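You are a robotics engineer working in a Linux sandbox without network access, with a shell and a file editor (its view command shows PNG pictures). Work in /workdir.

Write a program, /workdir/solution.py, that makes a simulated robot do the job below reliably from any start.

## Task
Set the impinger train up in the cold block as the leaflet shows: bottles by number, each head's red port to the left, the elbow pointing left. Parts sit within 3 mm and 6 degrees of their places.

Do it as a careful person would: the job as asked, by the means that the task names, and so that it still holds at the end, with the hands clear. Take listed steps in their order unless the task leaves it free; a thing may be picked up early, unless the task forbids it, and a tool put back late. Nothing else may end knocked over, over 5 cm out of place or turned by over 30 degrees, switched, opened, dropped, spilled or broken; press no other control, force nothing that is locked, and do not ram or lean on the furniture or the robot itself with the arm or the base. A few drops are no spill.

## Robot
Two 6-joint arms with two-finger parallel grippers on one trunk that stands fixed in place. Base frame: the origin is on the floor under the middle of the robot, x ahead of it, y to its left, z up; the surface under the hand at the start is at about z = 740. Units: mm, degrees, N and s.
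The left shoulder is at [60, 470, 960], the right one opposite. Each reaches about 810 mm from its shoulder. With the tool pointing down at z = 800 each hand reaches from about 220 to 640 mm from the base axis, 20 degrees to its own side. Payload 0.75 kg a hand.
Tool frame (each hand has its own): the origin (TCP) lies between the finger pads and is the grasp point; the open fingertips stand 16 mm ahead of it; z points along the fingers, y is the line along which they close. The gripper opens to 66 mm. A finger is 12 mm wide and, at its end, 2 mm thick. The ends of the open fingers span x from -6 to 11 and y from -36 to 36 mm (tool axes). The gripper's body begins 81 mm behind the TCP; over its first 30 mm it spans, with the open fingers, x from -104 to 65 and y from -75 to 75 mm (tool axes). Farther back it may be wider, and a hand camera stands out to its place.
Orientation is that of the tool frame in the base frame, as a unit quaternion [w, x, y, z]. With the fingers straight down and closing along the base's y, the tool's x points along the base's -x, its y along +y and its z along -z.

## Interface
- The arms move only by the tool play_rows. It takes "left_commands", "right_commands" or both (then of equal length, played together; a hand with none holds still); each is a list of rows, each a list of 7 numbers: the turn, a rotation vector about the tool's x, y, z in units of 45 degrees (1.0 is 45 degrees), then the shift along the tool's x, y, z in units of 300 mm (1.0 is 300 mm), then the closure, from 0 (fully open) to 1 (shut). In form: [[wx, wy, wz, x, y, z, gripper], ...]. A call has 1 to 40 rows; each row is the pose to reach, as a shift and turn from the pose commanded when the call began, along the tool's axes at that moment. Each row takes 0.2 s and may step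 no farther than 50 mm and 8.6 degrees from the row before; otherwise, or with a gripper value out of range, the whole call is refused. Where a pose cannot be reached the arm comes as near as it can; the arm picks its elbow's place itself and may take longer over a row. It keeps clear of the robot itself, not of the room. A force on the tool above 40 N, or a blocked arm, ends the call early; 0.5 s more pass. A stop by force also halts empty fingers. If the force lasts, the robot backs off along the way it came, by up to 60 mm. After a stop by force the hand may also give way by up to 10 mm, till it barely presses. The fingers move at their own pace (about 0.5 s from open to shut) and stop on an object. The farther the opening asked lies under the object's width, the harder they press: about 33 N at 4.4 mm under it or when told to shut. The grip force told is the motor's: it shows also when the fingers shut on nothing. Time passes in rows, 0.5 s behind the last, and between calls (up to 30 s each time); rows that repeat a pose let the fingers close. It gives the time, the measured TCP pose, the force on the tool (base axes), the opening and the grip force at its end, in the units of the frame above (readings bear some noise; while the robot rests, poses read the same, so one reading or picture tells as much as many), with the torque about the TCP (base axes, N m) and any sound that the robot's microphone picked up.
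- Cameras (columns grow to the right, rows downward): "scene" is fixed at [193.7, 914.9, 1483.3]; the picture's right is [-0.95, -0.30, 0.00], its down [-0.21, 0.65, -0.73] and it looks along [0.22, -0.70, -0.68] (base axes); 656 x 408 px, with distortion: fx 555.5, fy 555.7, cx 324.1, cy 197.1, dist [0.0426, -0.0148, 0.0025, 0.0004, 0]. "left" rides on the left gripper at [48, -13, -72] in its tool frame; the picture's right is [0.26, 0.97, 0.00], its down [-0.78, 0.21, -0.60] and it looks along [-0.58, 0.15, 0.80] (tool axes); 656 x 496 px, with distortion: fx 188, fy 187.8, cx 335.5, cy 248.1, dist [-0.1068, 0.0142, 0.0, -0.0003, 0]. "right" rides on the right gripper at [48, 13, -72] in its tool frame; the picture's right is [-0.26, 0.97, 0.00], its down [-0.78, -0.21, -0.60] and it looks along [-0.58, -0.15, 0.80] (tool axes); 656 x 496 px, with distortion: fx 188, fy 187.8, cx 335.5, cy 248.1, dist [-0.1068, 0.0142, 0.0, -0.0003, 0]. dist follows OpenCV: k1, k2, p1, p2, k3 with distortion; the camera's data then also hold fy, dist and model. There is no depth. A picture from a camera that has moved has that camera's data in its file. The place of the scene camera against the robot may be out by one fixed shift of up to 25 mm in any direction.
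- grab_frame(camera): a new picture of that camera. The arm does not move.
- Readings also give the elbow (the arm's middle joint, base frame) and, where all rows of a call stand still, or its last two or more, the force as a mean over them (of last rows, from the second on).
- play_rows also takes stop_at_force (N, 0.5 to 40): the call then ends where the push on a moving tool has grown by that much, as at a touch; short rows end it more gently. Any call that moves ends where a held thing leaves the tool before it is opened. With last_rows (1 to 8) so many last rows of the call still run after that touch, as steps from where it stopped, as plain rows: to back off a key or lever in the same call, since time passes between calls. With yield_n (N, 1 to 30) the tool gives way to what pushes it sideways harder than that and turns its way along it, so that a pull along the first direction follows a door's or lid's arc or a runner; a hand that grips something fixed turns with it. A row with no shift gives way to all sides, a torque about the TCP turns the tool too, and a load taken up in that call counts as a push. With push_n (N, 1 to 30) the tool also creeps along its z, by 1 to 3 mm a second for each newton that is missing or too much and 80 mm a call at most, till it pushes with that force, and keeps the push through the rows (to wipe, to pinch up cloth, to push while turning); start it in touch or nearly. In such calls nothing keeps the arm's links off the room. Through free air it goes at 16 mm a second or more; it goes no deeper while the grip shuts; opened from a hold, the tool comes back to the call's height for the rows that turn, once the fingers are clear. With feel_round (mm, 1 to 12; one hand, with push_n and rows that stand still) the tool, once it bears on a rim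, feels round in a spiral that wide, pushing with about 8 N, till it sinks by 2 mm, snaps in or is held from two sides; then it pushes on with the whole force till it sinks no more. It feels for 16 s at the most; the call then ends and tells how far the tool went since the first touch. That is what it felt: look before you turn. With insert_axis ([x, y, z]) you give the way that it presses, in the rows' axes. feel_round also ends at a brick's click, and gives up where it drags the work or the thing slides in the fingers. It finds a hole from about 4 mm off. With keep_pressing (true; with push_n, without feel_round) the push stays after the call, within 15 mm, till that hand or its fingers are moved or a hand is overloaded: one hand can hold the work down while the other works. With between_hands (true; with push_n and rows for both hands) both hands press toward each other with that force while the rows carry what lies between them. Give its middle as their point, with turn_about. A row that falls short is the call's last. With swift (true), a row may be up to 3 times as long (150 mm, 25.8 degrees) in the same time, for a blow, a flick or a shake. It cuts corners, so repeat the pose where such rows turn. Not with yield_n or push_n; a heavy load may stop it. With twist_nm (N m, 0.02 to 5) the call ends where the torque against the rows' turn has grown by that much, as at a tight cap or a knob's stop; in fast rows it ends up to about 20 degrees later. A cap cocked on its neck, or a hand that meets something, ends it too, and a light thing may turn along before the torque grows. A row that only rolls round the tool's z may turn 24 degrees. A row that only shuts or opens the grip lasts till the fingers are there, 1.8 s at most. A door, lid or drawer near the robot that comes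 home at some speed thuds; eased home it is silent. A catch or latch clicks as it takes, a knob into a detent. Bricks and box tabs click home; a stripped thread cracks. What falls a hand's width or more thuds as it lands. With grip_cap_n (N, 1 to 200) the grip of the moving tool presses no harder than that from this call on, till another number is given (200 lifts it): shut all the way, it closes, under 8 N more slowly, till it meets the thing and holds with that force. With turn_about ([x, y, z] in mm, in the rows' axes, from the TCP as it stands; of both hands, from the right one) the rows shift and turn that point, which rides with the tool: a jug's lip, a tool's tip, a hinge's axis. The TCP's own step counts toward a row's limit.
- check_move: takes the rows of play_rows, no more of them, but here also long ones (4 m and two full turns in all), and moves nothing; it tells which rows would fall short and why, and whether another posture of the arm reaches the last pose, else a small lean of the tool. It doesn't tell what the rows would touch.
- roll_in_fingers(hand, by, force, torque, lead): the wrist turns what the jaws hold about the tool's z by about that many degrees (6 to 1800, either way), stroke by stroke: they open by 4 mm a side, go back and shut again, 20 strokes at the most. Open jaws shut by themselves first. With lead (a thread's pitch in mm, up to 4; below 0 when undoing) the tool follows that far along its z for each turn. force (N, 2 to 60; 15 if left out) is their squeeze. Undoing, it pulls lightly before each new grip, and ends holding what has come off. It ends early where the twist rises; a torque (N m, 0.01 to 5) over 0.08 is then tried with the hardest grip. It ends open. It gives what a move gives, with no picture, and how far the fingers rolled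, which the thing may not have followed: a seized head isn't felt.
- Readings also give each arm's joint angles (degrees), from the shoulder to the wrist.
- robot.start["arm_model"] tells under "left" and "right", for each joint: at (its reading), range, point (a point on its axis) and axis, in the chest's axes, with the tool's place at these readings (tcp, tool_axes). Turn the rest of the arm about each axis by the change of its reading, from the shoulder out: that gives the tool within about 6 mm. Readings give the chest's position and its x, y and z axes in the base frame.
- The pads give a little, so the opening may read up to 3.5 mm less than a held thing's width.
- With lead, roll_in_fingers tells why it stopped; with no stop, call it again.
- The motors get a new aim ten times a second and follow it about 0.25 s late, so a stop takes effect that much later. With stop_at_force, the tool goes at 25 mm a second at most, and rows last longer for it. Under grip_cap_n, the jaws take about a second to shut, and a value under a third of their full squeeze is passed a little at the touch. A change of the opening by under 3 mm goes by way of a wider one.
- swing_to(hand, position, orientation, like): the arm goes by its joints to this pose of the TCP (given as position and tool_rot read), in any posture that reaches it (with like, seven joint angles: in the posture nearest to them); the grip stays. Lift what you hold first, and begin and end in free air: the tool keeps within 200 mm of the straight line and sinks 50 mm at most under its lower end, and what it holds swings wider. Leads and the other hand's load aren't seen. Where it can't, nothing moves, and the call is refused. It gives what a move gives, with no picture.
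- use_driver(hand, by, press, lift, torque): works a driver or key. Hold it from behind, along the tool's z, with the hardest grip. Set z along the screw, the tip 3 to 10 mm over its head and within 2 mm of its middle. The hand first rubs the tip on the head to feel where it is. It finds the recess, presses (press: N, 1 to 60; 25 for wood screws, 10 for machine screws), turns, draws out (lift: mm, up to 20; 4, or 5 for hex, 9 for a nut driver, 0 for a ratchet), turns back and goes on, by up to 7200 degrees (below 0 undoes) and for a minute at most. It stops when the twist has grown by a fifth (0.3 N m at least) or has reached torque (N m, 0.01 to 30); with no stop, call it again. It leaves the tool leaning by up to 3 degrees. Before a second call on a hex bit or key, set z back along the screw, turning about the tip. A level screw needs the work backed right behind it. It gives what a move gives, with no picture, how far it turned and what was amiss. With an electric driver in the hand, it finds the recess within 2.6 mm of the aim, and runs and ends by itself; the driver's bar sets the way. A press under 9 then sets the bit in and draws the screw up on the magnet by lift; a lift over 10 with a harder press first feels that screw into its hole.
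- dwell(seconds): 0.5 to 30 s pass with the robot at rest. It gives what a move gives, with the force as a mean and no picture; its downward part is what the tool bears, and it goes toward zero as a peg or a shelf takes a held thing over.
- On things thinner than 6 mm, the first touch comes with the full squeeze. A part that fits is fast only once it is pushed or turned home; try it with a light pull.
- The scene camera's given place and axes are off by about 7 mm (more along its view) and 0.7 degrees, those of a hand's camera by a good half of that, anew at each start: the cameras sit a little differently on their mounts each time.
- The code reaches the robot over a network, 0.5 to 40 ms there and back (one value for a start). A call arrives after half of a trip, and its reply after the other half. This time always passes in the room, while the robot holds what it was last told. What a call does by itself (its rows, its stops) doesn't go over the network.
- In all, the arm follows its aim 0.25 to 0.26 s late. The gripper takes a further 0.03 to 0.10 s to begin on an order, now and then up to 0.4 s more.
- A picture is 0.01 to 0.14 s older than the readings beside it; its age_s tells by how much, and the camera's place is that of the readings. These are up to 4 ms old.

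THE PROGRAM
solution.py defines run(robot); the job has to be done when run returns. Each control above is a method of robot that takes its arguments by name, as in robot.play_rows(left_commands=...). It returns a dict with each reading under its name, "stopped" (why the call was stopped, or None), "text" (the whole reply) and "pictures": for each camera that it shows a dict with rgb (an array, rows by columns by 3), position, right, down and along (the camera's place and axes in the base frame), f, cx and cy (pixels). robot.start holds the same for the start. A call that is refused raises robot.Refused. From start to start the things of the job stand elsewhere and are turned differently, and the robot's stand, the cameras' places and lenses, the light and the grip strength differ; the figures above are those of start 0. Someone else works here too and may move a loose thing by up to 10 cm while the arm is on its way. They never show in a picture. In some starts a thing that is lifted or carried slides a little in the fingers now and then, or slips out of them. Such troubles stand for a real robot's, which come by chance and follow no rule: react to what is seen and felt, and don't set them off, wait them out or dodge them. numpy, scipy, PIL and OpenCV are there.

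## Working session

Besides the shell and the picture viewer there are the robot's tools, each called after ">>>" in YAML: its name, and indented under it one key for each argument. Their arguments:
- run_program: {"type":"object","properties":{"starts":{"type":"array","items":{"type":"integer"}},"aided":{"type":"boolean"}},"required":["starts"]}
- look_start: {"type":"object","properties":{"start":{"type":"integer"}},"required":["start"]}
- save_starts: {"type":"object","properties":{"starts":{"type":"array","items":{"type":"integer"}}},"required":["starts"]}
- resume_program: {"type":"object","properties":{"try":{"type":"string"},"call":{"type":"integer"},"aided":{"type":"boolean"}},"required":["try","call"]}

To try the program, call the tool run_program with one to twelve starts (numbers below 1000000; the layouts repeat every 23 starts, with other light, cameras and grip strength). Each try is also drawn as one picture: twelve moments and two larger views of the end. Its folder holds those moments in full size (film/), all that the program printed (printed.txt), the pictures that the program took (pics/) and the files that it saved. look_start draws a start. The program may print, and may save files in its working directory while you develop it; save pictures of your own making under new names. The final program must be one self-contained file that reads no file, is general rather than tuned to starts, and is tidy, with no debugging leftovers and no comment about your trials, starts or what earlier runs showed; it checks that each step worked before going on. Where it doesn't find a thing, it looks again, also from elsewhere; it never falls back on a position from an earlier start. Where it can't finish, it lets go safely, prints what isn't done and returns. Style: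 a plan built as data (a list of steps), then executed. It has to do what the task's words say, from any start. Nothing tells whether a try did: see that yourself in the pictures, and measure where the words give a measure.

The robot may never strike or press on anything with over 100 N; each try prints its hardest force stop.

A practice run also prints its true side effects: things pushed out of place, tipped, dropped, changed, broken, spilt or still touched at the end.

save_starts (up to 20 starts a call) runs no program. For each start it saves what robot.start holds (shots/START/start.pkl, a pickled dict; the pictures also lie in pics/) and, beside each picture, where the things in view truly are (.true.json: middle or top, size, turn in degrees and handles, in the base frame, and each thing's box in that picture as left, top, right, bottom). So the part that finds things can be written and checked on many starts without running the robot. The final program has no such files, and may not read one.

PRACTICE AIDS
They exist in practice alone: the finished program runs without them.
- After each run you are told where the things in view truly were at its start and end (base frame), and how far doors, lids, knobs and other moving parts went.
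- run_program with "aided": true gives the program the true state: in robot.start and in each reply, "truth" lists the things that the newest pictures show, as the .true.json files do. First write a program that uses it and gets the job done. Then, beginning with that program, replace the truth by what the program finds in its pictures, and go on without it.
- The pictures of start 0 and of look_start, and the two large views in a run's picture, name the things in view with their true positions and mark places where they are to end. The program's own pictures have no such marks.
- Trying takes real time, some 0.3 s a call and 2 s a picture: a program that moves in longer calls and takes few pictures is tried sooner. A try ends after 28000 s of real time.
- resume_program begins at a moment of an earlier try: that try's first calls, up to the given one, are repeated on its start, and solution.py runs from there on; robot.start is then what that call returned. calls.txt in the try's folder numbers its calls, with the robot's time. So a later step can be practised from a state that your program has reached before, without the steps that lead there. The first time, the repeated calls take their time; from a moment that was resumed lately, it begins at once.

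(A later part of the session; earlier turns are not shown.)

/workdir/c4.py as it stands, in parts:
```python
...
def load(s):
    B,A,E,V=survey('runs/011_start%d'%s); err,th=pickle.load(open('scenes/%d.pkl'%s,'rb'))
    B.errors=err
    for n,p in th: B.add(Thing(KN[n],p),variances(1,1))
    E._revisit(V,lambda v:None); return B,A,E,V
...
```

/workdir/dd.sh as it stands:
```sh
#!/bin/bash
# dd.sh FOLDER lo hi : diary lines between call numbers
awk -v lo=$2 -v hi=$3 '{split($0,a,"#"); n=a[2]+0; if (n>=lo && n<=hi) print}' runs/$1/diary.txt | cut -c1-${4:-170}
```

```bash
cd /workdir && cat src/s6_arms.py && cat src/dev_job.py | head -95
```

```text
# ---------------------------------------------------------------- driving the arms

# A joint comes to rest SAG beyond its command, give or take FRICTION against the way it came.
SAG = np.array([0, 1.25, 0.65, 0, 0, 0])
FRICTION = np.array([0.25, 0.85, 0.5, 0.1, 0.12, 0.25])
STIFFNESS = np.array([14, 45, 45, 12, 17, 5.0])        # N mm per square degree
NUDGE = np.array([2, 2, 2, 6, 6, 6.0])                  # how readily each joint takes part in a small correction
WRIST = np.arange(6) > 2


class Arms:
    """Commands in joint space, turned into rows; every reply goes into the belief."""

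    def __init__(self, robot, belief):
        self.robot, self.belief = robot, belief
        self.command = dict.fromkeys(HANDS)
        self.closure = dict.fromkeys(HANDS, 0.0)
        self.width = {}
        self._note(robot.start)
        self.picture_shift = {
            hand: robot.start["pictures"][hand]["position"] - (self._read(robot.start, hand) @ CAMERA_MOUNT[hand])[:3, 3]
            for hand in HANDS}

    @staticmethod
    def _read(reply, hand):
        pose = shift(*reply[f"{hand}_position"])
        pose[:3, :3] = Rotation.from_quat(np.roll(reply[f"{hand}_tool_rot"], -1)).as_matrix()
        return pose

    def _note(self, reply):
        for hand in HANDS:
            self._note_pose(hand, self._read(reply, hand))
            self.width[hand] = reply[f"{hand}_width"]

    def _note_pose(self, hand, pose):
        q = posture(hand, pose)
        if not np.isnan(q).any():
            self.belief.arm_moved(hand, q)

    def bodies(self, hand):
        """The fingers, the palm and the forearm as (shape, pose)."""
        tool, elbow = self.belief.tool(hand), self.belief.forearm(hand)
        return [(finger_bulk(max(0, round(self.width[hand]))), tool), (PALM[hand], tool), (FOREARM, elbow)]

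    def picture(self, hand):
        picture = self.robot.grab_frame(camera=hand)["pictures"][hand]
        pose = shift(*(picture["position"] - self.picture_shift[hand]))
        pose[:3, :3] = Rotation.from_matrix(np.c_[picture["right"], picture["down"], picture["along"]]).as_matrix()
        self._note_pose(hand, pose @ inverse(CAMERA_MOUNT[hand]))
        return picture

    def swing(self, hand, q):
        """Goes to a command by the joints, so that the command is exactly known from then on."""
        pose = tool_pose(hand, q)
        orientation = np.roll(Rotation.from_matrix(pose[:3, :3]).as_quat(), 1)
        try:
            self._note(self.robot.swing_to(hand=hand, position=pose[:3, 3].tolist(), orientation=orientation.tolist(),
                                           like=np.insert(q, 2, 0).tolist()))
        except self.robot.Refused as refusal:
            raise Trouble(f"the {hand} arm can't swing: {refusal}")
        self.command[hand] = q

    def _commanded(self, hand):
        """The arm's command; if a stop has left it unknown, the arm gets a new one where it stands."""
        if self.command[hand] is None:
            q = self.belief.reading[hand] - SAG
            with contextlib.suppress(Trouble):
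                self.swing(hand, q)
            return q
        return self.command[hand]

    def _send(self, hand, rows, **options):
        self.command[hand] = None
        try:
            reply = self.robot.play_rows(**{f"{hand}_commands": rows}, **options)
        except self.robot.Refused as refusal:
            raise Trouble(f"the {hand} arm's move was refused: {refusal}")
        self._note(reply)
        self.closure[hand] = rows[-1][6]
        return reply

    def play(self, hand, commands, step=40.0, rest=0, closures=()):
        """Goes through joint commands, at most step mm a row, and stays for rest rows."""
        path, known = [self._commanded(hand)], self.command[hand] is not None
        for q in commands:
            poses = tool_pose(hand, np.linspace(path[-1], q, 9))
            gaps = np.array([twist_of(t) for t in inverse(poses[:-1]) @ poses[1:]])
            count = int(8.2 * max(norm(gaps[:, :3], axis=1).max() / step, norm(gaps[:, 3:], axis=1).max() / 8)) + 1
            path += list(np.linspace(path[-1], q, count + 1)[1:])
        closures = [self.closure[hand]] * (len(path) - 1) + list(closures)
        closures += closures[-1:] * rest
        path += path[-1:] * (len(closures) + 1 - len(path))
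        for first in range(0, len(closures), 40):
            poses = tool_pose(hand, np.array(path[first:first + 41]))
            twists = [twist_of(t) for t in inverse(poses[0]) @ poses[1:]]
            rows = [[*(t[3:] / 45).tolist(), *(t[:3] / 300).tolist(), float(c)] for t, c in zip(twists, closures[first:])]
            reply = self._send(hand, rows)
            if reply["stopped"] or "out of reach" in reply["text"]:
                raise Trouble(f"the {hand} arm stopped: {reply['stopped'] or 'out of reach'}")
            self.command[hand] = path[first + len(rows)] if known else None

    def travel(self, hand, postures, step=40.0, rest=2):
        """Goes through postures in free air, easing off at each."""
        commands, last = [], self.belief.reading[hand]
        for q in postures:
            commands += [q - SAG + FRICTION * np.tanh((q - last) / 2)] * 2
            last = q
        self.play(hand, commands, step, rest)

    def line(self, hand, pose, step=10.0):
        """Takes the tool straight to a pose."""
        self._commanded(hand)
        start = self.belief.tool(hand)
        twist = twist_of(inverse(start) @ pose)
        count = int(norm(twist[:3]) / step) + 1
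        qs = self.belief.posture(hand, np.array([start @ pose_of(twist * k / count) for k in range(1, count + 1)]))
        if joint_room(qs).min() < -2:
            raise Trouble(f"the {hand} arm can't go straight there")
        lead = FRICTION * np.tanh(np.diff(np.vstack([self.belief.reading[hand], qs]), axis=0) * count / 0.3)
        self.play(hand, qs - SAG + lead, rest=1)

    def _slope(self, hand, focus):
        return self.belief.jacobian(hand, moved(self.belief.tool(hand), focus))

    def miss(self, hand, pose, focus):
        """Shift of the focus (a point in the tool's frame) and turn that are still lacking."""
        tool = self.belief.tool(hand)
        return np.r_[moved(pose, focus) - moved(tool, focus), twist_of(pose @ inverse(tool))[3:]]

    def trim(self, hand, pose, focus, mm, degrees, tries, sway=0.5):
        """Nudges the joints till the focus is within mm (across, in height) of where the pose has it.

        The height counts along the way that the shoulder sinks. The wrist does it alone where it can,
        and a fading sway frees it from its friction. Later tries ask for less. Returns how far it is off across.
        """
        weights = np.diag(1 / np.repeat([*mm, degrees], (2, 1, 3)))
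        weights[:2, 2] = self.sinking(hand, focus)[0][:2] / mm[0]
        for left in range(tries, -1, -1):
            miss = weights @ self.miss(hand, pose, focus)
            if not left or max(norm(miss[:2]), abs(miss[2]), norm(miss[3:])) < 1 + 0.13 * max(0, tries - left - 2):
                return norm(miss[:2]) * mm[0]
            slope = weights @ self._slope(hand, focus)
            for joints in (WRIST, WRIST | (np.arange(6) == 1), np.ones(6)):
                change = np.linalg.solve((slope * joints).T @ (slope * joints) + np.diag(NUDGE ** -2), miss @ slope * joints)
                if np.abs(miss - slope @ change).max() < 0.8:
                    break
            aim = self.belief.reading[hand] - SAG + change + FRICTION * np.tanh(change / 0.15) * ~WRIST
            fading = np.outer((1, -0.8, 0.6, -0.45, 0.3, 0), sway * np.sign(change) * WRIST * (np.abs(change) > 0.1))
            self.play(hand, aim + fading, rest=1)

    def sinking(self, hand, focus):
        """How a point in the tool's frame goes, per mm of height lost, when the shoulder alone lowers it."""
        way = self._slope(hand, focus)[:3, 1]
        return way / -way[2], 1 / -way[2]

    def sink(self, hand, focus, depth):
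        """Lowers the tool by the shoulder alone, so that the other joints stay as they were trimmed."""
        turn = np.outer(np.linspace(0, depth * self.sinking(hand, focus)[1], 4) + FRICTION[1], np.arange(6) == 1)
        self.play(hand, self.belief.reading[hand] - SAG + turn, rest=1)

    def press(self, hand, force, focus):
        """Pushes down with about that force at a point in the tool's frame, then takes the strain out of the arm."""
        push = -force * self._slope(hand, focus)[2] / STIFFNESS
        self.play(hand, [self.belief.reading[hand] - SAG + push + FRICTION * np.tanh(push / 0.2)], step=8, rest=2)
        self.play(hand, [self.belief.reading[hand] - SAG])

    def roll(self, hand, turn):
        """Turns what the fingers hold about the vertical, by the last joint alone."""
        change = turn / self._slope(hand, np.zeros(3))[5, 5]
        command = np.r_[self._commanded(hand)[:5], self.belief.reading[hand][5] + change + FRICTION[5] * np.sign(change)]
        self.play(hand, [command], rest=3)

    def feel(self, hand, force, radius):
        """Lets the hand push down and feel round for a hole."""
        down = -tool_pose(hand, self.belief.reading[hand])[2, :3]
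        self._send(hand, [[0.0] * 6 + [self.closure[hand]]] * 5, push_n=force, feel_round=radius, insert_axis=down.tolist())

    def open_to(self, hand, opening):
        closure = float(np.clip(1 - opening / OPENING, 0, 1))
        if abs(closure - self.closure[hand]) > 0.01:
            self.play(hand, [], closures=[closure] * 3)

    def shut(self, hand, width):
        """Closes gently on something that wide, then squeezes."""
        self.play(hand, [], closures=[*np.linspace(self.closure[hand], 1 - max(width - 3, 0) / OPENING, 5)[1:], 1, 1, 1])


def tool_at(x, y, z, heading, pitch, roll=0):
    """A tool pose: fingers down, pitched outward toward the heading, rolled about themselves."""
    return shift(x, y, z) @ spin(2, heading) @ spin(1, -pitch) @ POINTING_DOWN @ spin(2, roll)


def own_side(hand, x, y, z, heading, pitch, roll=0):
    """A tool pose given for the left hand, mirrored for the right one."""
    side = SIDE[hand]
    return tool_at(x, side * y, z, side * heading, pitch, side * roll)


PARKED, SHOWING = (290, 540, 1080, 0, 10), (400, 60, 1030, -60, 40)
SURVEY = ((330, 60, 990, -45, 20, -30), (480, 90, 980, -35, 30, 25), (290, 270, 980, -20, 8), (520, 290, 975, -10, 15, -50),
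          (540, 480, 975, 0, 10, 30), (310, 500, 980, -10, 8, 10))


class Spy:
    """wraps methods to keep a diary"""
    def __init__(self, robot, job):
        self.robot, self.job, self.looks, self.f = robot, job, [], open('diary.txt', 'w', buffering=1)
        self.states = []
        B, A, E, P = job.belief, job.arms, job.eyes, job.planner
        for obj, names in ((job, 'do survey search pick_up hand_over set_in sink_in straighten lose recover put_down inspect confirm accept hemmed_in take'), (A, 'trim press shut line swing sink feel relax'), (P, 'route path'), (E, 'look track shoot find_all')):
            for n in names.split():
                if hasattr(obj, n): setattr(obj, n, self.wrap(n, getattr(obj, n)))
    def say(self, *a): print('%6.1f #%d' % (self.robot.last['t'], len(self.robot.log) - 1), *a, file=self.f)
    def wrap(self, name, fn):
        pre, post = getattr(self, 'pre_' + name, None), getattr(self, 'post_' + name, None)
        def call(*a, **k):
            if pre: pre(*a, **k)
            try: r = fn(*a, **k)
            except Trouble as e:
                if name in ('route', 'path', 'line', 'press', 'trim', 'shut', 'do', 'put_down', 'recover'): self.say('TROUBLE in', name, e)
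                raise
            if post: post(r, *a, **k)
            return r
        return call
    def pre_do(self, step): self.home = None; self.say('=====', step.title, 'cpu %.0f' % time.process_time())
    def pre_search(self, kinds, *a): self.say('search', [k.name for k in kinds if self.job.eyes.lacking(k)])
    def post_find_all(self, r, *a): self.say('lacking', [k.name for k in PARTS + [RACK, BOARD] if self.job.eyes.lacking(k)])
    def pre_lose(self, t): self.say('LOSE', t.kind.name)
    def pre_swing(self, h, q): self.say('swing', h)
    def pre_confirm(self, t, *a): self.say('confirm', t.kind.name)
    def pre_put_down(self): self.say('put_down')
    def post_hemmed_in(self, r, t):
        if r: self.say('hemmed in', t.kind.name, t.pose[:3, 3].round())
    def pre_route(self, things, seat, held=None):
        if self.job.planner.gone: return
        J, B = self.job, self.job.belief; ix = lambda t: B.things.index(t) if t in B.things else None
        self.states.append(dict(i=len(self.robot.log) - 1, things=[(t.kind.name, t.pose, t.holder) for t in B.things], errors=copy.deepcopy(B.errors), reading=dict(B.reading), width=dict(J.arms.width), steps=[ix(s.thing) for s in J.plan], args=([ix(t) for t in things], seat), held=held and (held.hand, held.grasp.pose, held.grasp.hold.point)))
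    def post_route(self, r, *a):
        cost, legs = r
        if self.job.planner.gone: return
        if not legs: return self.say('route NONE')
        d = lambda l: '%s h%d o%.0f' % (l.hand, ([tuple(h.point) == tuple(l.grasp.hold.point) for h in l.thing.kind.holds] + [True]).index(True), l.grasp.opening)
        P = self.job.belief.place(legs[0].thing); l = legs[0]
        self.say('route %.1f' % cost, ' > '.join(map(d, legs)), *(() if l.thing.holder else (P[:3, 3].round(), 'tilt %.0f pitch %.0f skew %.0f' % (angle_between(P[:3, 2], Z), angle_between((P @ l.reach)[:3, 2], -Z), angle_between(l.reach[:3, 1], l.grasp.pose[:3, 1])), l.way_out[-1].round())))
    def pre_trim(self, hand, pose, focus, *a): self.n0, self.m0 = len(self.robot.log), self.job.arms.miss(hand, pose, focus)
    def post_trim(self, r, hand, pose, focus, *a):
        m = self.job.arms.miss(hand, pose, focus); self.say('  trim', len(self.robot.log) - self.n0, self.m0[:3].round(1), '->', m[:3].round(1), '%.1f deg' % norm(m[3:]), 'across %.1f' % r)
    def post_shut(self, r, hand, w): self.say('  shut', w, self.job.arms.width[hand])
    def pre_straighten(self, t, turn): self.say('STRAIGHTEN', t.kind.name, '%.1f' % turn)
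    def pre_inspect(self): self.say('===== inspect')
    def post_inspect(self, r):
        self.home = None; J = self.job; self.say('INSPECTED', ' '.join('%.1f/%.1f' % (norm(g[:3, 3]), np.degrees(np.arctan2(g[1, 0], g[0, 0]))) for g in [inverse(seat_of(s, J.block)) @ s.thing.pose for s in J.plan if s.thing]))
    def pre_sink_in(self, hand, thing, home, *a): self.home = hand, home, thing.pose[:3, 3]; self.say('  push_home pitch %.0f q' % angle_between(home[:3, 2], -Z), self.job.belief.reading[hand].round())
    def contact(self, what):
        if getattr(self, 'home', None): self.say('   ', what, self.job.arms.miss(*self.home).round(1), 'F', self.robot.last[self.home[0] + '_contact_force'], [l for l in self.robot.last['text'].split('\n') if 'sound' in l or 'click' in l] or '')
    def post_line(self, *a, **k): self.contact('line')
    def post_press(self, r, hand, force, *a): self.contact('press %g' % force)
    def post_sink(self, *a): self.contact('sink')
    def post_swing(self, *a): self.contact('swing')
    def post_feel(self, *a):
        self.contact('feel'); self.say('      ', [l for l in self.robot.last['text'].split('\n') if not l.startswith(('left', 'right', 'chest', 't:'))])
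    def post_shoot(self, view, hand):
        self.view, self.fits = view, []
    def pre_track(self, view, thing, *a): self.before = inverse(view.pose) @ self.job.belief.place(thing)
    def post_track(self, r, view, thing, *a):
        f = self.job.eyes.last_fit
        if f is not None and view is self.view:
            a, b = self.before, inverse(view.pose) @ self.job.belief.place(thing); m = thing.kind.shape.middle
            self.fits.append((thing, r, f.support, f.expected, norm(moved(a, m) - moved(b, m)), difference(thing.kind, a, b)[1]))
    def post_look(self, r, hand, watched=()):
        B = self.job.belief
        self.say('  look', ' '.join('%s%s:%s%.2f/%d(%.1f,%.1f)' % ('*' * bool(t.holder), t.kind.name[:3] + t.kind.name[-1], {True: '', False: 'NO', None: '?'}[v], s, n, d, a) for t, v, s, n, d, a in self.fits if t.holder or t in watched or t.kind is BLOCK or v is False))
        self.looks.append((len(self.robot.log) - 1, hand, self.view.pose, self.view.grey, [(t.kind.name, B.place(t)) for t in B.things], B.tool(hand)))
    def post_set_in(self, r, step):
        self.home = None
        if step.thing:
            g = twist_of(inverse(seat_of(step, self.job.block)) @ step.thing.pose)
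            self.say('  SEAT', g[:3].round(1), '%.1f deg' % difference(step.kind, step.thing.pose, seat_of(step, self.job.block))[1])
    def save(self): pickle.dump(self.looks, open('looks.pkl', 'wb')); pickle.dump(self.states, open('states.pkl', 'wb'))


def run(robot):
    robot = Recorder(robot)
    job = Job(robot, build_plan()); spy = Spy(robot, job)
    job.ATTEMPTS = 6
    try:
        try: job.run()
        except Trouble as e: print('END', e)
        job.leave(); print([s.title for s in job.undone()] or 'DONE')
    except TimeoutError as e: print('END', e)
    finally: robot.save(); spy.save(); print('t', robot.last['t'], 'cpu %.0f' % time.process_time())
```

```bash
cd /workdir && tail -22 runs/020_start11/diary.txt | cut -c1-200; tail -8 runs/020_start11/calls.txt | cut -c1-250
```

```text
 591.6 #333 TROUBLE in do the right arm stopped: out of reach
 591.6 #333 ===== head onto bottle 4 cpu 71
 591.6 #333 route 4.8 right h0 o58 [ 303. -185.  762.] tilt 78 pitch 55 skew 0 [ 0.  0. 55.]
 591.6 #333 swing right
 593.7 #335 TROUBLE in do the right arm stopped: out of reach
 593.7 #335 ===== head onto bottle 4 cpu 72
 593.7 #335 route 4.8 right h0 o58 [ 303. -185.  762.] tilt 78 pitch 55 skew 0 [ 0.  0. 55.]
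 593.7 #335 swing right
 595.8 #337 TROUBLE in do the right arm stopped: out of reach
 595.8 #337 ===== head onto bottle 4 cpu 72
 595.8 #337 route 4.8 right h0 o58 [ 303. -185.  762.] tilt 78 pitch 55 skew 0 [ 0.  0. 55.]
 595.8 #337 swing right
 597.9 #339 TROUBLE in do the right arm stopped: out of reach
 597.9 #339 ===== head onto bottle 4 cpu 73
 597.9 #339 route 4.8 right h0 o58 [ 303. -185.  762.] tilt 78 pitch 55 skew 0 [ 0.  0. 55.]
 597.9 #339 swing right
 600.0 #341 TROUBLE in do the right arm stopped: out of reach
 600.0 #341 ===== head onto bottle 4 cpu 74
 600.0 #341 route 4.8 right h0 o58 [ 303. -185.  762.] tilt 78 pitch 55 skew 0 [ 0.  0. 55.]
 600.0 #341 swing right
 602.1 #343 TROUBLE in do the right arm stopped: out of reach
 602.1 #343 swing right
339 597.9 s play_rows
340 599.3 s swing_to
341 600.0 s play_rows
342 601.4 s swing_to
343 602.1 s play_rows
344 602.9 s swing_to
345 611.4 s play_rows
346 613.7 s play_rows
```

```bash
cd /workdir && cat src/s91_planner.py
```

```text
# ---------------------------------------------------------------- planning

STAND_OFF = 65.0               # from how far back a hand comes at a thing
HANDOVER_COST = 3.0
EASY = 3.0                     # the cost up to which a pick needs no further thought
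BACKDROP_X = 660.0             # beyond this stands the leaflet
HUB = (320, 330, 1100, -15, 30)
JOINT_REACH = np.array([10, 10, 8, 3, 4, 2.0])     # mm by which a degree of each joint may move the hand
SIGHT_LINE = Shape([upright(-200, -45, 6, PLAIN)])


@dataclass(eq=False)
class Leg:
    """One hand's part in carrying a thing."""
    thing: Thing
    hand: str
    grasp: Grasp
    reach: np.ndarray = None       # the tool in the thing's frame before the fingers close and square it
    way_out: np.ndarray = None     # shifts that lift the thing clear, if this hand picks it up
    offer: np.ndarray = None       # the other tool's pose, if this hand takes it over


def along(stations, step):
    """Points at most step apart on the polyline through the stations."""
    return np.vstack([stations[:1]] + [np.linspace(a, b, int(norm(b - a) / step) + 2)[1:]
                                       for a, b in zip(stations, stations[1:])])


def alike(poses, other):
    """Whether tool poses are near another one."""
    gap = inverse(other) @ poses
    return (norm(gap[..., :3, 3], axis=-1) < 12) & (np.trace(gap, axis1=-2, axis2=-1) > 2 + 2 * np.cos(25 * RAD))


def some_best(costs, count):
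    """Indices of low costs, a little shuffled so that they are not all alike."""
    order = np.argsort(costs + np.random.default_rng(0).exponential(1.0, len(costs)))[:count]
    return order[np.isfinite(costs[order])]


class Routes:
    """The ways of one thing from one hand to its seat, through up to two handovers.

    Costs are rough at first; those on the cheapest way are checked one by one till it is all checked.
    """

    def __init__(self, picks, to_seat, check_pick, pick_cost):
        legs, costs, finish = zip(*picks)
        costs, finish = np.array(costs, float), np.array(finish)
        chosen = np.union1d(some_best(costs + finish, 60), some_best(costs, 160))
        self.thing, self.hand, self.to_seat, self.check_pick = legs[0].thing, legs[0].hand, to_seat, check_pick
        self.picks, self.bare = [legs[i] for i in chosen], costs[chosen]
        self.grasps, self.finish = [[leg.grasp for leg in self.picks]], [finish[chosen]]
        self.links, self.checked = [self.bare[None] + pick_cost], {}
        self._choose()

    def _choose(self):
        """Finds the cheapest way by the costs as they stand; one handover more counts as a hope."""
        reach, origins, ways = np.zeros(1), [], []
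        for links, finish in zip(self.links, self.finish):
            total = reach[:, None] + links
            reach = total.min(0)
            origins.append(total.argmin(0))
            way = [(reach + finish).argmin()]
            for origin in origins[::-1]:
                way.insert(0, origin[way[0]])
            ways.append(((reach + finish).min(), way))
        if len(self.links) < 3:
            later = min(self.to_seat[self._hand(k)].min() + HANDOVER_COST * (k + 1 - len(self.links))
                        for k in range(len(self.links), 3))
            ways.append((reach.min() + later + 1, None))
        self.cost, self.way = min(ways, key=lambda w: w[0])

    def _hand(self, stage):
        return OTHER[self.hand] if stage % 2 else self.hand

    def _add_handover(self):
        stage, grasps = len(self.links), grasps_of(self.thing.kind)
        finish = self.to_seat[self._hand(stage)]
        chosen = np.union1d(some_best(finish, 250), some_best(0 * grasps.flaws, 250 if stage == 1 else 0))
        takers = [grasps.all[i] for i in chosen]
        facing = angle_between(np.array([g.pose[:3, 2] for g in self.grasps[-1]])[:, None], grasps.poses[chosen, :3, 2])
        cramp = tightness(rough_gaps(self.grasps[-1], takers) - 3, 5) + grasps.risks[chosen]
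        self.links.append(np.where(facing > 45, HANDOVER_COST + 1.5 + cramp + np.abs(facing - 120) / 100, np.inf))
        self.grasps.append(takers)
        self.finish.append(finish[chosen])

    def check(self, check_handover):
        """Returns the cheapest way's legs if all of it is checked; else checks one more piece of it."""
        legs = []
        if self.way is None:
            self._add_handover()
        for stage, (i, j) in enumerate(zip(self.way, self.way[1:])) if self.way else ():
            if (stage, i, j) not in self.checked:
                leg = self.picks[j] if stage == 0 else Leg(self.thing, self._hand(stage), self.grasps[stage][j], self.grasps[stage][j].pose)
                cost = check_handover(legs[-1], leg) if stage else self.bare[j] + self.check_pick(leg)
                if stage and cost > self.links[stage][i, j]:
                    self.links[stage][i] += 0.1
                    self.links[stage][:, j] += 0.1
                self.links[stage][i, j], self.checked[stage, i, j] = cost, leg
                break
            legs.append(self.checked[stage, i, j])
        if self.way and len(legs) == len(self.way) - 1:
            return legs
        self._choose()
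        return None


class Planner:
    """Chooses grasps, handovers and paths by reach, room and view."""

    def __init__(self, arms, belief):
        self.arms, self.belief = arms, belief
        self.failures = []         # (hand, tool pose) at which a grip or a setting in went wrong
        self.gone, self.added = (), []

    @contextlib.contextmanager
    def supposing(self, gone, added=()):
        """Plans as if some things were gone and some more bodies stood there."""
        before = self.gone, self.added
        self.gone, self.added = (*self.gone, *gone), [*self.added, *added]
        yield
        self.gone, self.added = before

    def room(self, without=(), arm=None):
        """The resting things but for some; also an arm and what it holds, if one is named."""
        things = [t for t in self.belief.things if t not in (*without, *self.gone) and t.holder in (None, arm)]
        bodies = [(t.kind.shape, self.belief.place(t)) for t in things]
        return Room(bodies + self.added + (self.arms.bodies(arm) if arm else []))

    def _costs(self, hand, tools, widths, room, lift):
        """The costs of gripping or letting go at tool poses, and by how much to open there."""
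        postures = self.belief.posture(hand, tools)
        costs = strain(postures) + 0.8 * (tools[:, 2, 0] + 0.3) ** 2 + 0.5 * (tools[:, 2, 2] + 1)
        for poses in (tools @ shift(z=-STAND_OFF), shift(z=lift) @ tools):
            costs += 0.5 * strain(self.belief.posture(hand, poses))
        costs[(over_table(PALM[hand], tools) < 0) | (over_table(finger_bulk(20), tools) < -5)] = np.inf
        costs += sum(1.5 * alike(tools, tool) for failed, tool in self.failures if failed == hand)
        spares = np.full(len(tools), WIDE)
        for width in set(widths):
            some = np.flatnonzero((widths == width) & np.isfinite(costs))
            fingers, rest = room.arm_gaps(hand, postures[some], tools[some], width + WIDE)
            cramp = tightness(fingers, 3)
            tight = np.flatnonzero((fingers < 4) & (fingers > -8) & (rest > -4))
            narrow = 0.8 + tightness(room.finger_gaps(tools[some[tight]], width + NARROW), 3)
            spares[some[tight[narrow < cramp[tight]]]] = NARROW
            cramp[tight] = np.minimum(cramp[tight], narrow)
            costs[some] += cramp + tightness(rest, 7)
        return costs, spares

    def _release_costs(self, hand, kind, seat, release, poses, widths, room):
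        """The costs of letting go of a thing at one of its releases, with the tool at poses in the seat's frame."""
        drop, lean = release
        tools = seat @ shift(z=drop) @ spin(0, lean) @ poses
        costs, spares = self._costs(hand, tools, widths, room, kind.way_in[0][1] - drop)
        return costs + drop / 9 + abs(lean) / 7, spares

    def placing(self, hand, grasp, kind, seat, room):
        """The cheapest way to let go of a thing in this grasp: its cost, the release, the turn and the opening."""
        poses, options = spin(2, kind.turns) @ grasp.pose, []
        for release in kind.releases:
            costs, spares = self._release_costs(hand, kind, seat, release, poses, np.full(len(poses), grasp.hold.width), room)
            i = costs.argmin()
            options.append((costs[i] + grasp.hold.flaw, release, kind.turns[i], min(grasp.hold.width + spares[i], OPENING)))
        return min(options)

    def _seat_costs(self, hand, kind, seat, room):
        """The same cost for every grasp on the grid."""
        grasps = grasps_of(kind)
        costs = [self._release_costs(hand, kind, seat, release, grasps.poses, grasps.widths, room)[0] for release in kind.releases]
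        return (np.min(costs, 0) + grasps.flaws)[grasps.twins].min(0)

    def resting_place(self, leg):
        """A free spot on the table for what a hand holds: the tool's pose there and the opening."""
        shape, room, grasp = leg.thing.kind.shape, self.room(), leg.grasp
        spots = np.array([(x, y * SIDE[leg.hand], TABLE) for x in range(330, 600, 40) for y in range(40, 580, 40)])
        free = KDTree(room.points[COARSE][:, :2]).query(spots[:, :2])[0]
        crowding = 8 * np.exp((shape.size - free) / 30) + ((norm((spots - SHOULDER[leg.hand])[:, :2], axis=1) - 410) / 90) ** 2
        rests = [rest for rest in leg.thing.kind.rests if leg.thing.kind is not HEAD or rest[2, 2] < 0.5]
        turned = (spin(2, np.arange(0, 360, 20))[:, None] @ np.array(rests) @ shift(*-shape.middle)).reshape(-1, 4, 4)
        turned = shifts(np.outer(2 - over_table(shape, turned), Z)) @ shift(z=-TABLE) @ turned
        tools = turned @ grasp.pose
        low = np.minimum(over_table(PALM[leg.hand], tools) - 8, over_table(finger_bulk(round(grasp.opening)), tools)) + TABLE
        drops = np.tile(np.maximum(-low, 0), 12)
        some = np.argsort(crowding)[:12]
        tools = shifts(np.outer(drops, Z)) @ (shifts(spots[some])[:, None] @ tools).reshape(-1, 4, 4)
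        costs, spares = self._costs(leg.hand, tools, np.full(len(tools), grasp.hold.width), room, 60)
        best = np.argmin(costs + drops / 3 + np.repeat(crowding[some], len(turned)))
        if not np.isfinite(costs[best]):
            raise Trouble(f"found no spot for the {leg.thing.kind.name}")
        return tools[best], min(grasp.hold.width + spares[best], OPENING)

    def _ways_out(self, thing, room):
        """Ways to lift a thing clear of its neighbours, with their costs, the best first."""
        pose, shape = thing.pose, thing.kind.shape
        if pose[2, 2] > 0.95 and pose[2, 3] > TABLE + 40:
            return [(0, np.array([x * pose[:3, 0] + z * Z for x, z in thing.kind.way_in[::-1]]))]
        rated = []
        for reach, heading in [(0, 0), *itertools.product((20, 45, 80), range(0, 360, 30))]:
            aside = reach * spin(2, heading)[:3, 0]
            if aside[0] > 1 and moved(pose, shape.middle)[0] + aside[0] + shape.size > BACKDROP_X:
                continue
            low = np.array([0 * Z, 5 * Z, aside + 5 * Z]) if reach else np.zeros((1, 3))
            rising = aside + np.outer(np.arange(13, 150, 7), Z)
            first, gaps = (room.gap(shape, shifts(points) @ pose) for points in (along(low, 7), rising))
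            top = max([6, *np.flatnonzero(gaps[:-1] < 12) + 1])
            cost = max(0, min(first[0], 1) - min(first.min(), gaps.min()) - 1)
            cost += 0.5 * tightness(gaps.min() + max(0, 8 - first[0]), 3) + (reach + rising[top, 2]) / 150
            rated.append((cost, np.vstack([low[1:], rising[top]])))
            if not reach and cost < 1.0:
                break
        return sorted(rated, key=lambda r: r[0])[:6]

    def _pick_up(self, leg, ways, room):
        """Checks the way in to a grasp and gives the leg its way out. Returns what they cost."""
        hand, thing, hold = leg.hand, leg.thing, leg.grasp.hold
        tool = thing.pose @ leg.reach
        before, after = room.gap(thing.kind.shape, np.array([thing.pose, tool @ inverse(leg.grasp.pose)]))
        if after < min(before - 1.5, 2):
            return np.inf

        def cost_of(tools, opening):
            postures = self.belief.posture(hand, tools)
            if joint_room(postures).min() < 0:
                return np.inf
            gaps = np.minimum(*room.arm_gaps(hand, postures, tools, opening))
            return max(0, min(gaps[0], 4) - gaps.min() - 0.5)

        costs = [cost + cost_of(shifts(along(np.vstack([0 * Z, way]), 15)) @ tool, hold.width) for cost, way in ways]
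        leg.way_out = ways[int(np.argmin(costs))][1]
        return min(costs) + cost_of(tool @ shifts(np.outer(np.linspace(0, -STAND_OFF, 6), Z)), leg.grasp.opening)

    def picks(self, thing, hand, room):
        """The ways on the grid of grasps for a hand to grip a resting thing: legs, costs, and places on the grid."""
        grasps = grasps_of(thing.kind)
        costs, spares = self._costs(hand, thing.pose @ grasps.poses, grasps.widths, room, 55)
        costs += grasps.risks
        return [(Leg(thing, hand, Grasp(grasps.poses[i], grasps.all[i].hold, spares[i]), grasps.poses[i]), costs[i], i)
                for i in np.flatnonzero(np.isfinite(costs))]

    def odd_picks(self, thing, hand, room):
        """Legs and costs off the grid, for a thing that is hard to get at; the fingers may close askew on it."""
        grasps, rng, found = grasps_of(thing.kind), np.random.default_rng(0), []
        itself = Room([(thing.kind.shape, np.eye(4))])
        loose = over_table(thing.kind.shape, thing.pose[None])[0] < 5 and (thing.kind is ICE_PACK or thing.pose[2, 2] < 0.5)
        kin = [list(group) for _, group in itertools.groupby(grasps.all, lambda grasp: grasp.hold)]
        parents = [(grasp.hold, grasp.pose) for group in kin for grasp in group * (20000 // len(kin) // len(group))]
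        for spread in (15, 8, 5, 3):
            holds, poses = zip(*parents)
            reaches, squared, costs = askew(holds, np.array(poses), spread, rng, thing.pose[2, :3] * loose)
            costs += strain(self.belief.posture(hand, thing.pose @ reaches))
            some = np.flatnonzero(np.isfinite(costs) & (over_table(PALM[hand], thing.pose @ reaches) > 0))
            some = some[room.rough_palm_gaps(thing.pose @ reaches[some]) > -4]
            some = some[some_best(costs[some], 500)]
            skews = angle_between(reaches[some, :3, 1], squared[some, :3, 1])
            widths = np.minimum([holds[i].width for i in some] + 6 * np.round(skews / 8), OPENING - NARROW)
            prices, spares = self._costs(hand, thing.pose @ reaches[some], widths, room, 55)
            for k in np.argsort(prices + costs[some])[:60]:
                i = some[k]
                grasp = Grasp(squared[i], holds[i], widths[k] + spares[k] - holds[i].width)
                if np.isfinite(prices[k]) and clear_of(itself, grasp, reaches[i]):
                    found.append((Leg(thing, hand, grasp, reaches[i]), prices[k] + costs[i] + 0.5 + holds[i].risk))
            found = sorted(found, key=lambda f: f[1])[:40]
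            parents = [(leg.grasp.hold, leg.reach) for leg, _ in found[:20]] * 15
            if not parents:
                break
        return found

    def _handover(self, giver, leg, room):
        """Checks that a leg's hand can take a thing over, and gives the leg its offer. Returns what that costs."""
        given, taken = giver.grasp, leg.grasp
        other = Room([(finger_bulk(round(given.hold.width + spare)), given.pose) for spare in (0, WIDE)]
                     + [(PALM[giver.hand], given.pose)])
        fingers = min(other.gap(finger_bulk(round(taken.hold.width + spare)), taken.pose @ shifts(np.outer((0, -15), Z))).min()
                      for spare in (0, WIDE))
        palm = other.gap(PALM[leg.hand], taken.pose[None], COARSE)[0]
        if min(fingers, palm) < 2:
            return np.inf
        cost, leg.offer = self._offer(giver, taken, room)
        return HANDOVER_COST + cost + tightness(fingers, 4) + tightness(palm, 9) + taken.hold.risk

    def _offer(self, leg, grasp, room):
        """The best pose in which to hold a thing out for the other hand's grasp, and its cost.

        Low places, well in from the table's edge, are preferred.
        """
        giver, taker, shape = leg.hand, OTHER[leg.hand], leg.thing.kind.shape
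        parts = OFFERS[giver] @ inverse(leg.grasp.pose)
        tools = {giver: OFFERS[giver], taker: parts @ grasp.pose}
        postures = {hand: self.belief.posture(hand, tools[hand]) for hand in HANDS}
        x, _, z = moved(parts, shape.middle[None])[:, 0].T
        costs = np.maximum(420 - x, 0) / 60 + np.maximum(z - 900, 0) / 150
        for hand in HANDS:
            costs += strain(postures[hand]) + np.nan_to_num(np.abs(postures[hand][:, [3, 5]]).sum(1)) / 500
            costs += 0.5 * strain(self.belief.posture(hand, tools[hand] @ shift(z=-STAND_OFF)))
            costs += 0.5 * np.maximum(tools[hand][:, 2, 2] + 0.2, 0) + np.maximum(tools[hand][:, 1, 2] * SIDE[hand], 0)
        some = np.flatnonzero(np.isfinite(costs))
        for hand, back in itertools.product(HANDS, (0, STAND_OFF)):
            poses = tools[hand][some] @ shift(z=-back)
            some = some[np.minimum(room.rough_palm_gaps(poses), over_table(PALM[hand], poses)) > FAR]
        for i in some[np.argsort(costs[some])[:12]]:
            elbows = {hand: link_frames(hand, postures[hand][i])[2] for hand in HANDS}
            gaps = [room.gap(shape, parts[i:i + 1], COARSE)]
            for hand in HANDS:
                gaps += room.arm_gaps(hand, postures[hand][i:i + 1], tools[hand][i:i + 1], OPENING)
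                other = Room([(FOREARM, elbows[OTHER[hand]])])
                gaps += [other.gap(PALM[hand], tools[hand][i:i + 1], COARSE), other.gap(FOREARM, elbows[hand][None], COARSE)]
            if np.min(gaps) >= FAR:
                return costs[i], tools[giver][i]
        return np.inf, None

    def route(self, things, seat, held=None):
        """The cost and the legs of the cheapest way for one of the things, or for that of the held leg.

        It leads to the seat; with no seat it ends once the thing is lifted. The cost is infinite if there is none.
        """
        kind, grasps = things[0].kind, grasps_of(things[0].kind)
        room, routes = self.room(things if len(things) == 1 else ()), []
        to_seat = {hand: 0 * grasps.flaws if seat is None else self._seat_costs(hand, kind, seat, room) for hand in HANDS}

        def finish(leg):
            return 0 if seat is None else self.placing(leg.hand, leg.grasp, kind, seat, room)[0]

        if held:
            routes.append(Routes([(held, 0, finish(held))], to_seat, lambda leg: 0, 0))
        for thing in () if held else things:
            around = self.room([thing])
            ways = self._ways_out(thing, around)
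            check = functools.partial(self._pick_up, ways=ways, room=around)
            picks = {hand: [(leg, cost, to_seat[hand][i]) for leg, cost, i in self.picks(thing, hand, around)] for hand in HANDS}
            if min([cost for hand in HANDS for _, cost, _ in picks[hand]], default=np.inf) > EASY:
                for hand in HANDS:
                    picks[hand] += [(leg, cost, finish(leg)) for leg, cost in self.odd_picks(thing, hand, around)]
            routes += [Routes(picks[hand], to_seat, check, ways[0][0] + 0.2) for hand in HANDS if picks[hand]]
        for _ in range(300 if routes else 0):
            best = min(routes, key=lambda r: r.cost)
            if not np.isfinite(best.cost):
                break
            legs = best.check(functools.partial(self._handover, room=room))
            if legs:
                return best.cost, legs
        return np.inf, []

    def path(self, hand, goal):
        """Postures that take an arm and its load to a posture, clear of the things and the other arm."""
        start, room = self.belief.reading[hand], self.room(arm=OTHER[hand])
        load = [t for t in self.belief.things if t.holder == hand]
        lifted, hub = np.array([0, -1, 0, 0, 0, 0]), self.belief.posture(hand, own_side(hand, *HUB))
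        options = [[goal]] + [[start + a * lifted, goal + b * lifted, goal]
                              for a, b in ((6, 6), (0, 12), (12, 0), (13, 13), (6, 22), (22, 6), (22, 22), (32, 32))]
        options += [[start + a * lifted, hub, goal + a * lifted, goal] for a in (0, 10, 25)]
        asides = self.belief.posture(hand, shifts(50 * spin(2, np.arange(0, 360, 45))[:, :3, 0]) @ self.belief.tool(hand))
        options += [[q, q + 15 * lifted, goal + 15 * lifted, goal] for q in asides[joint_room(asides) > 0]]
        best = None
        for option in options:
            postures = along(np.array([start] + option) * JOINT_REACH, 25) / JOINT_REACH
            tools = self.belief.tool(hand, postures)
            gaps = [*room.arm_gaps(hand, postures, tools, self.arms.width[hand])]
            gaps += [np.minimum(room.gap(t.kind.shape, tools @ t.pose, COARSE), over_table(t.kind.shape, tools @ t.pose))
                     for t in load]
            gaps = np.min(gaps, 0)
            ends = [gaps[k] - 2 + 0.25 * norm(tools[:, :3, 3] - tools[k, :3, 3], axis=1) for k in (0, -1)]
            lack = (np.minimum(22, np.minimum(*ends)) - gaps).max()
            if best is None or lack < best[0]:
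                best = lack, gaps.min(), option
            if lack <= 0:
                break
        if best[0] > 8 and best[1] < 3:
            raise Trouble(f"found no clear path for the {hand} arm")
        return best[2]

    def viewpoints(self, point, count, hands, holder):
        """(hand, posture) from which the cameras see a point closely, from directions well apart."""
        looks = np.array([spin(2, heading) @ spin(1, -pitch) @ POINTING_DOWN @ spin(2, roll)
                          for heading in range(0, 360, 30) for pitch in (10, 25, 40) + (65, 90) * bool(holder) for roll in range(0, 360, 60)])
        room, options = self.room(arm=holder), []
        for hand, distance in itertools.product(hands, (200, 260)):
            tools = shift(*point) @ looks @ shift(-58, 13 * SIDE[hand], 72 - distance)
            postures = self.belief.posture(hand, tools)
            costs = strain(postures) + distance / 100 + np.nan_to_num(np.abs(postures[:, [3, 5]]).sum(1)) / 300
            options += [(costs[i], hand, postures[i], tools[i]) for i in np.flatnonzero(np.isfinite(costs))]
        chosen, sights = [], []
        while options and len(chosen) < count:
            crowding = [sum(3 * np.exp(-angle_between(tool[:3, 2], s) / 20) for s in sights) for *_, tool in options]
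            _, hand, q, tool = options.pop(int(np.argmin([o[0] + c for o, c in zip(options, crowding)])))
            hidden = room.gap(SIGHT_LINE, shift(*(point - tool[:3, 3])) @ tool[None], COARSE)[0] < 0
            if not hidden and np.min(room.arm_gaps(hand, q[None], tool[None], OPENING)) > 20:
                chosen.append((hand, q))
                sights.append(tool[:3, 2])
        return sorted(chosen, key=lambda c: c[0])
```

```bash
cd /workdir && cat > w1.py <<'E'
import pickle,sys
L=pickle.load(open('runs/%s/log.pkl'%sys.argv[1],'rb'))
for i in map(int,sys.argv[2:]):
    n,k,r=L[i]; print(i,n,{a:(len(b) if 'commands' in a else b) for a,b in k.items()}); print(r['text'][:1500])
E
python w1.py 020_start11 333 335; ./dd.sh 020_start11 325 333
```

```text
333 play_rows {'right_commands': 40}
t: 591.6
left_position: [279.8, 540.8, 1082.1]
left_tool_rot: [0.089, 0.032, 0.995, 0.014]
left_contact_force: [0.6, 0.4, 0.0]
left_wrist_torque: [-0.02, -0.01, 0.01]
left_width: 55.4
left_finger_force: 0.3
left_joint angles: [-19.9, -30.8, 0.0, 115.0, 2.3, 85.8, -23.6]
left_elbow: [-36.7, 433.7, 1248.5]
right_position: [254.4, -168.2, 850.0]
right_tool_rot: [0.385, 0.517, 0.733, 0.219]
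right_contact_force: [2.4, 3.9, -1.1]
right_wrist_torque: [0.06, 0.06, -0.22]
right_width: 57.2
right_finger_force: 0.1
right_joint angles: [83.4, 19.4, 0.0, 127.7, -68.3, 58.7, -154.5]
right_elbow: [77.7, -315.6, 1226.1]
right hand out of reach, approached as far as the arm can: row 34 (row 34: the arm would meet the robot's body; short by 9.0 mm and 8.0 degrees)
right joints allow a turn about the tool's z of: [80.0, -20.0]
chest position: [0.2, -0.0, 959.9]
chest axes: [[1.0, 0.0, 0.0], [0.0, 1.0, 0.0], [0.0, 0.0, 1.0]]
335 play_rows {'right_commands': 6}
t: 593.7
left_position: [279.8, 540.8, 1082.1]
left_tool_rot: [0.089, 0.032, 0.995, 0.014]
left_contact_force: [-0.7, -0.8, 0.2]
left_wrist_torque: [-0.02, -0.03, 0.02]
left_width: 55.4
left_finger_force: 0.0
left_joint angles: [-19.9, -30.8, 0.0, 115.0, 2.3, 85.8, -23.6]
left_elbow: [-36.7, 433.7, 1248.5]
right_position: [254.3, -167.6, 850.0]
right_tool_rot: [0.384, 0.512, 0.736, 0.22]
right_contact_force: [1.0, 0.6, 0.4]
right_wrist_torque: [-0.02, 0.04, -0.04]
right_width: 57.6
right_finger_force: 0.1
right_joint angles: [83.4, 19.4, 0.0, 127.7, -68.4, 58.5, -155.0]
right_elbow: [77.7, -315.6, 1226.1]
right hand out of reach, approached as far as the arm can: row 1 (row 1: the arm would meet the robot's body; short by 15.0 mm and 6.0 degrees)
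right joints allow a turn about the tool's z of: [80.0, -20.0]
chest position: [0.2, -0.0, 959.9]
chest axes: [[1.0, 0.0, 0.0], [0.0, 1.0, 0.0], [0.0, 0.0, 1.0]]
 576.4 #325     sink [ 0.3  1.4 -1.   1.  -1.4 -0.1] F [-3.1, -1.4, 0.5] 
 577.3 #326     line [-0.6 -0.3 -0.   0.1 -0.   0.1] F [6.2, 6.2, 1.9] 
 579.7 #328     press 4 [-0.5 -0.2  0.1  0.2 -0.1 -0.2] F [-0.6, -1.3, 1.2] 
 579.7 #329   look *head:0.79/170(2.6,2.8) colk:0.99/75(0.1,0.1) bot3:0.93/72(0.6,0.3)
 583.3 #331     line [ -1.8  15.9 -62.9   0.1   0.3  -0.2] F [0.3, 0.0, -2.3] 
 583.3 #332   look colk:0.99/85(0.3,0.0) head:0.92/168(2.1,0.8) bot1:NO0.15/44(0.0,0.0)
 583.3 #332   SEAT [0.6 0.6 0.8] 2.9 deg
 583.3 #332 ===== head onto bottle 4 cpu 70
 583.3 #332 route 4.8 right h0 o58 [ 303. -185.  762.] tilt 78 pitch 55 skew 0 [ 0.  0. 55.]
 591.6 #333 TROUBLE in do the right arm stopped: out of reach
 591.6 #333 ===== head onto bottle 4 cpu 71
 591.6 #333 route 4.8 right h0 o58 [ 303. -185.  762.] tilt 78 pitch 55 skew 0 [ 0.  0. 55.]
 591.6 #333 swing right
```

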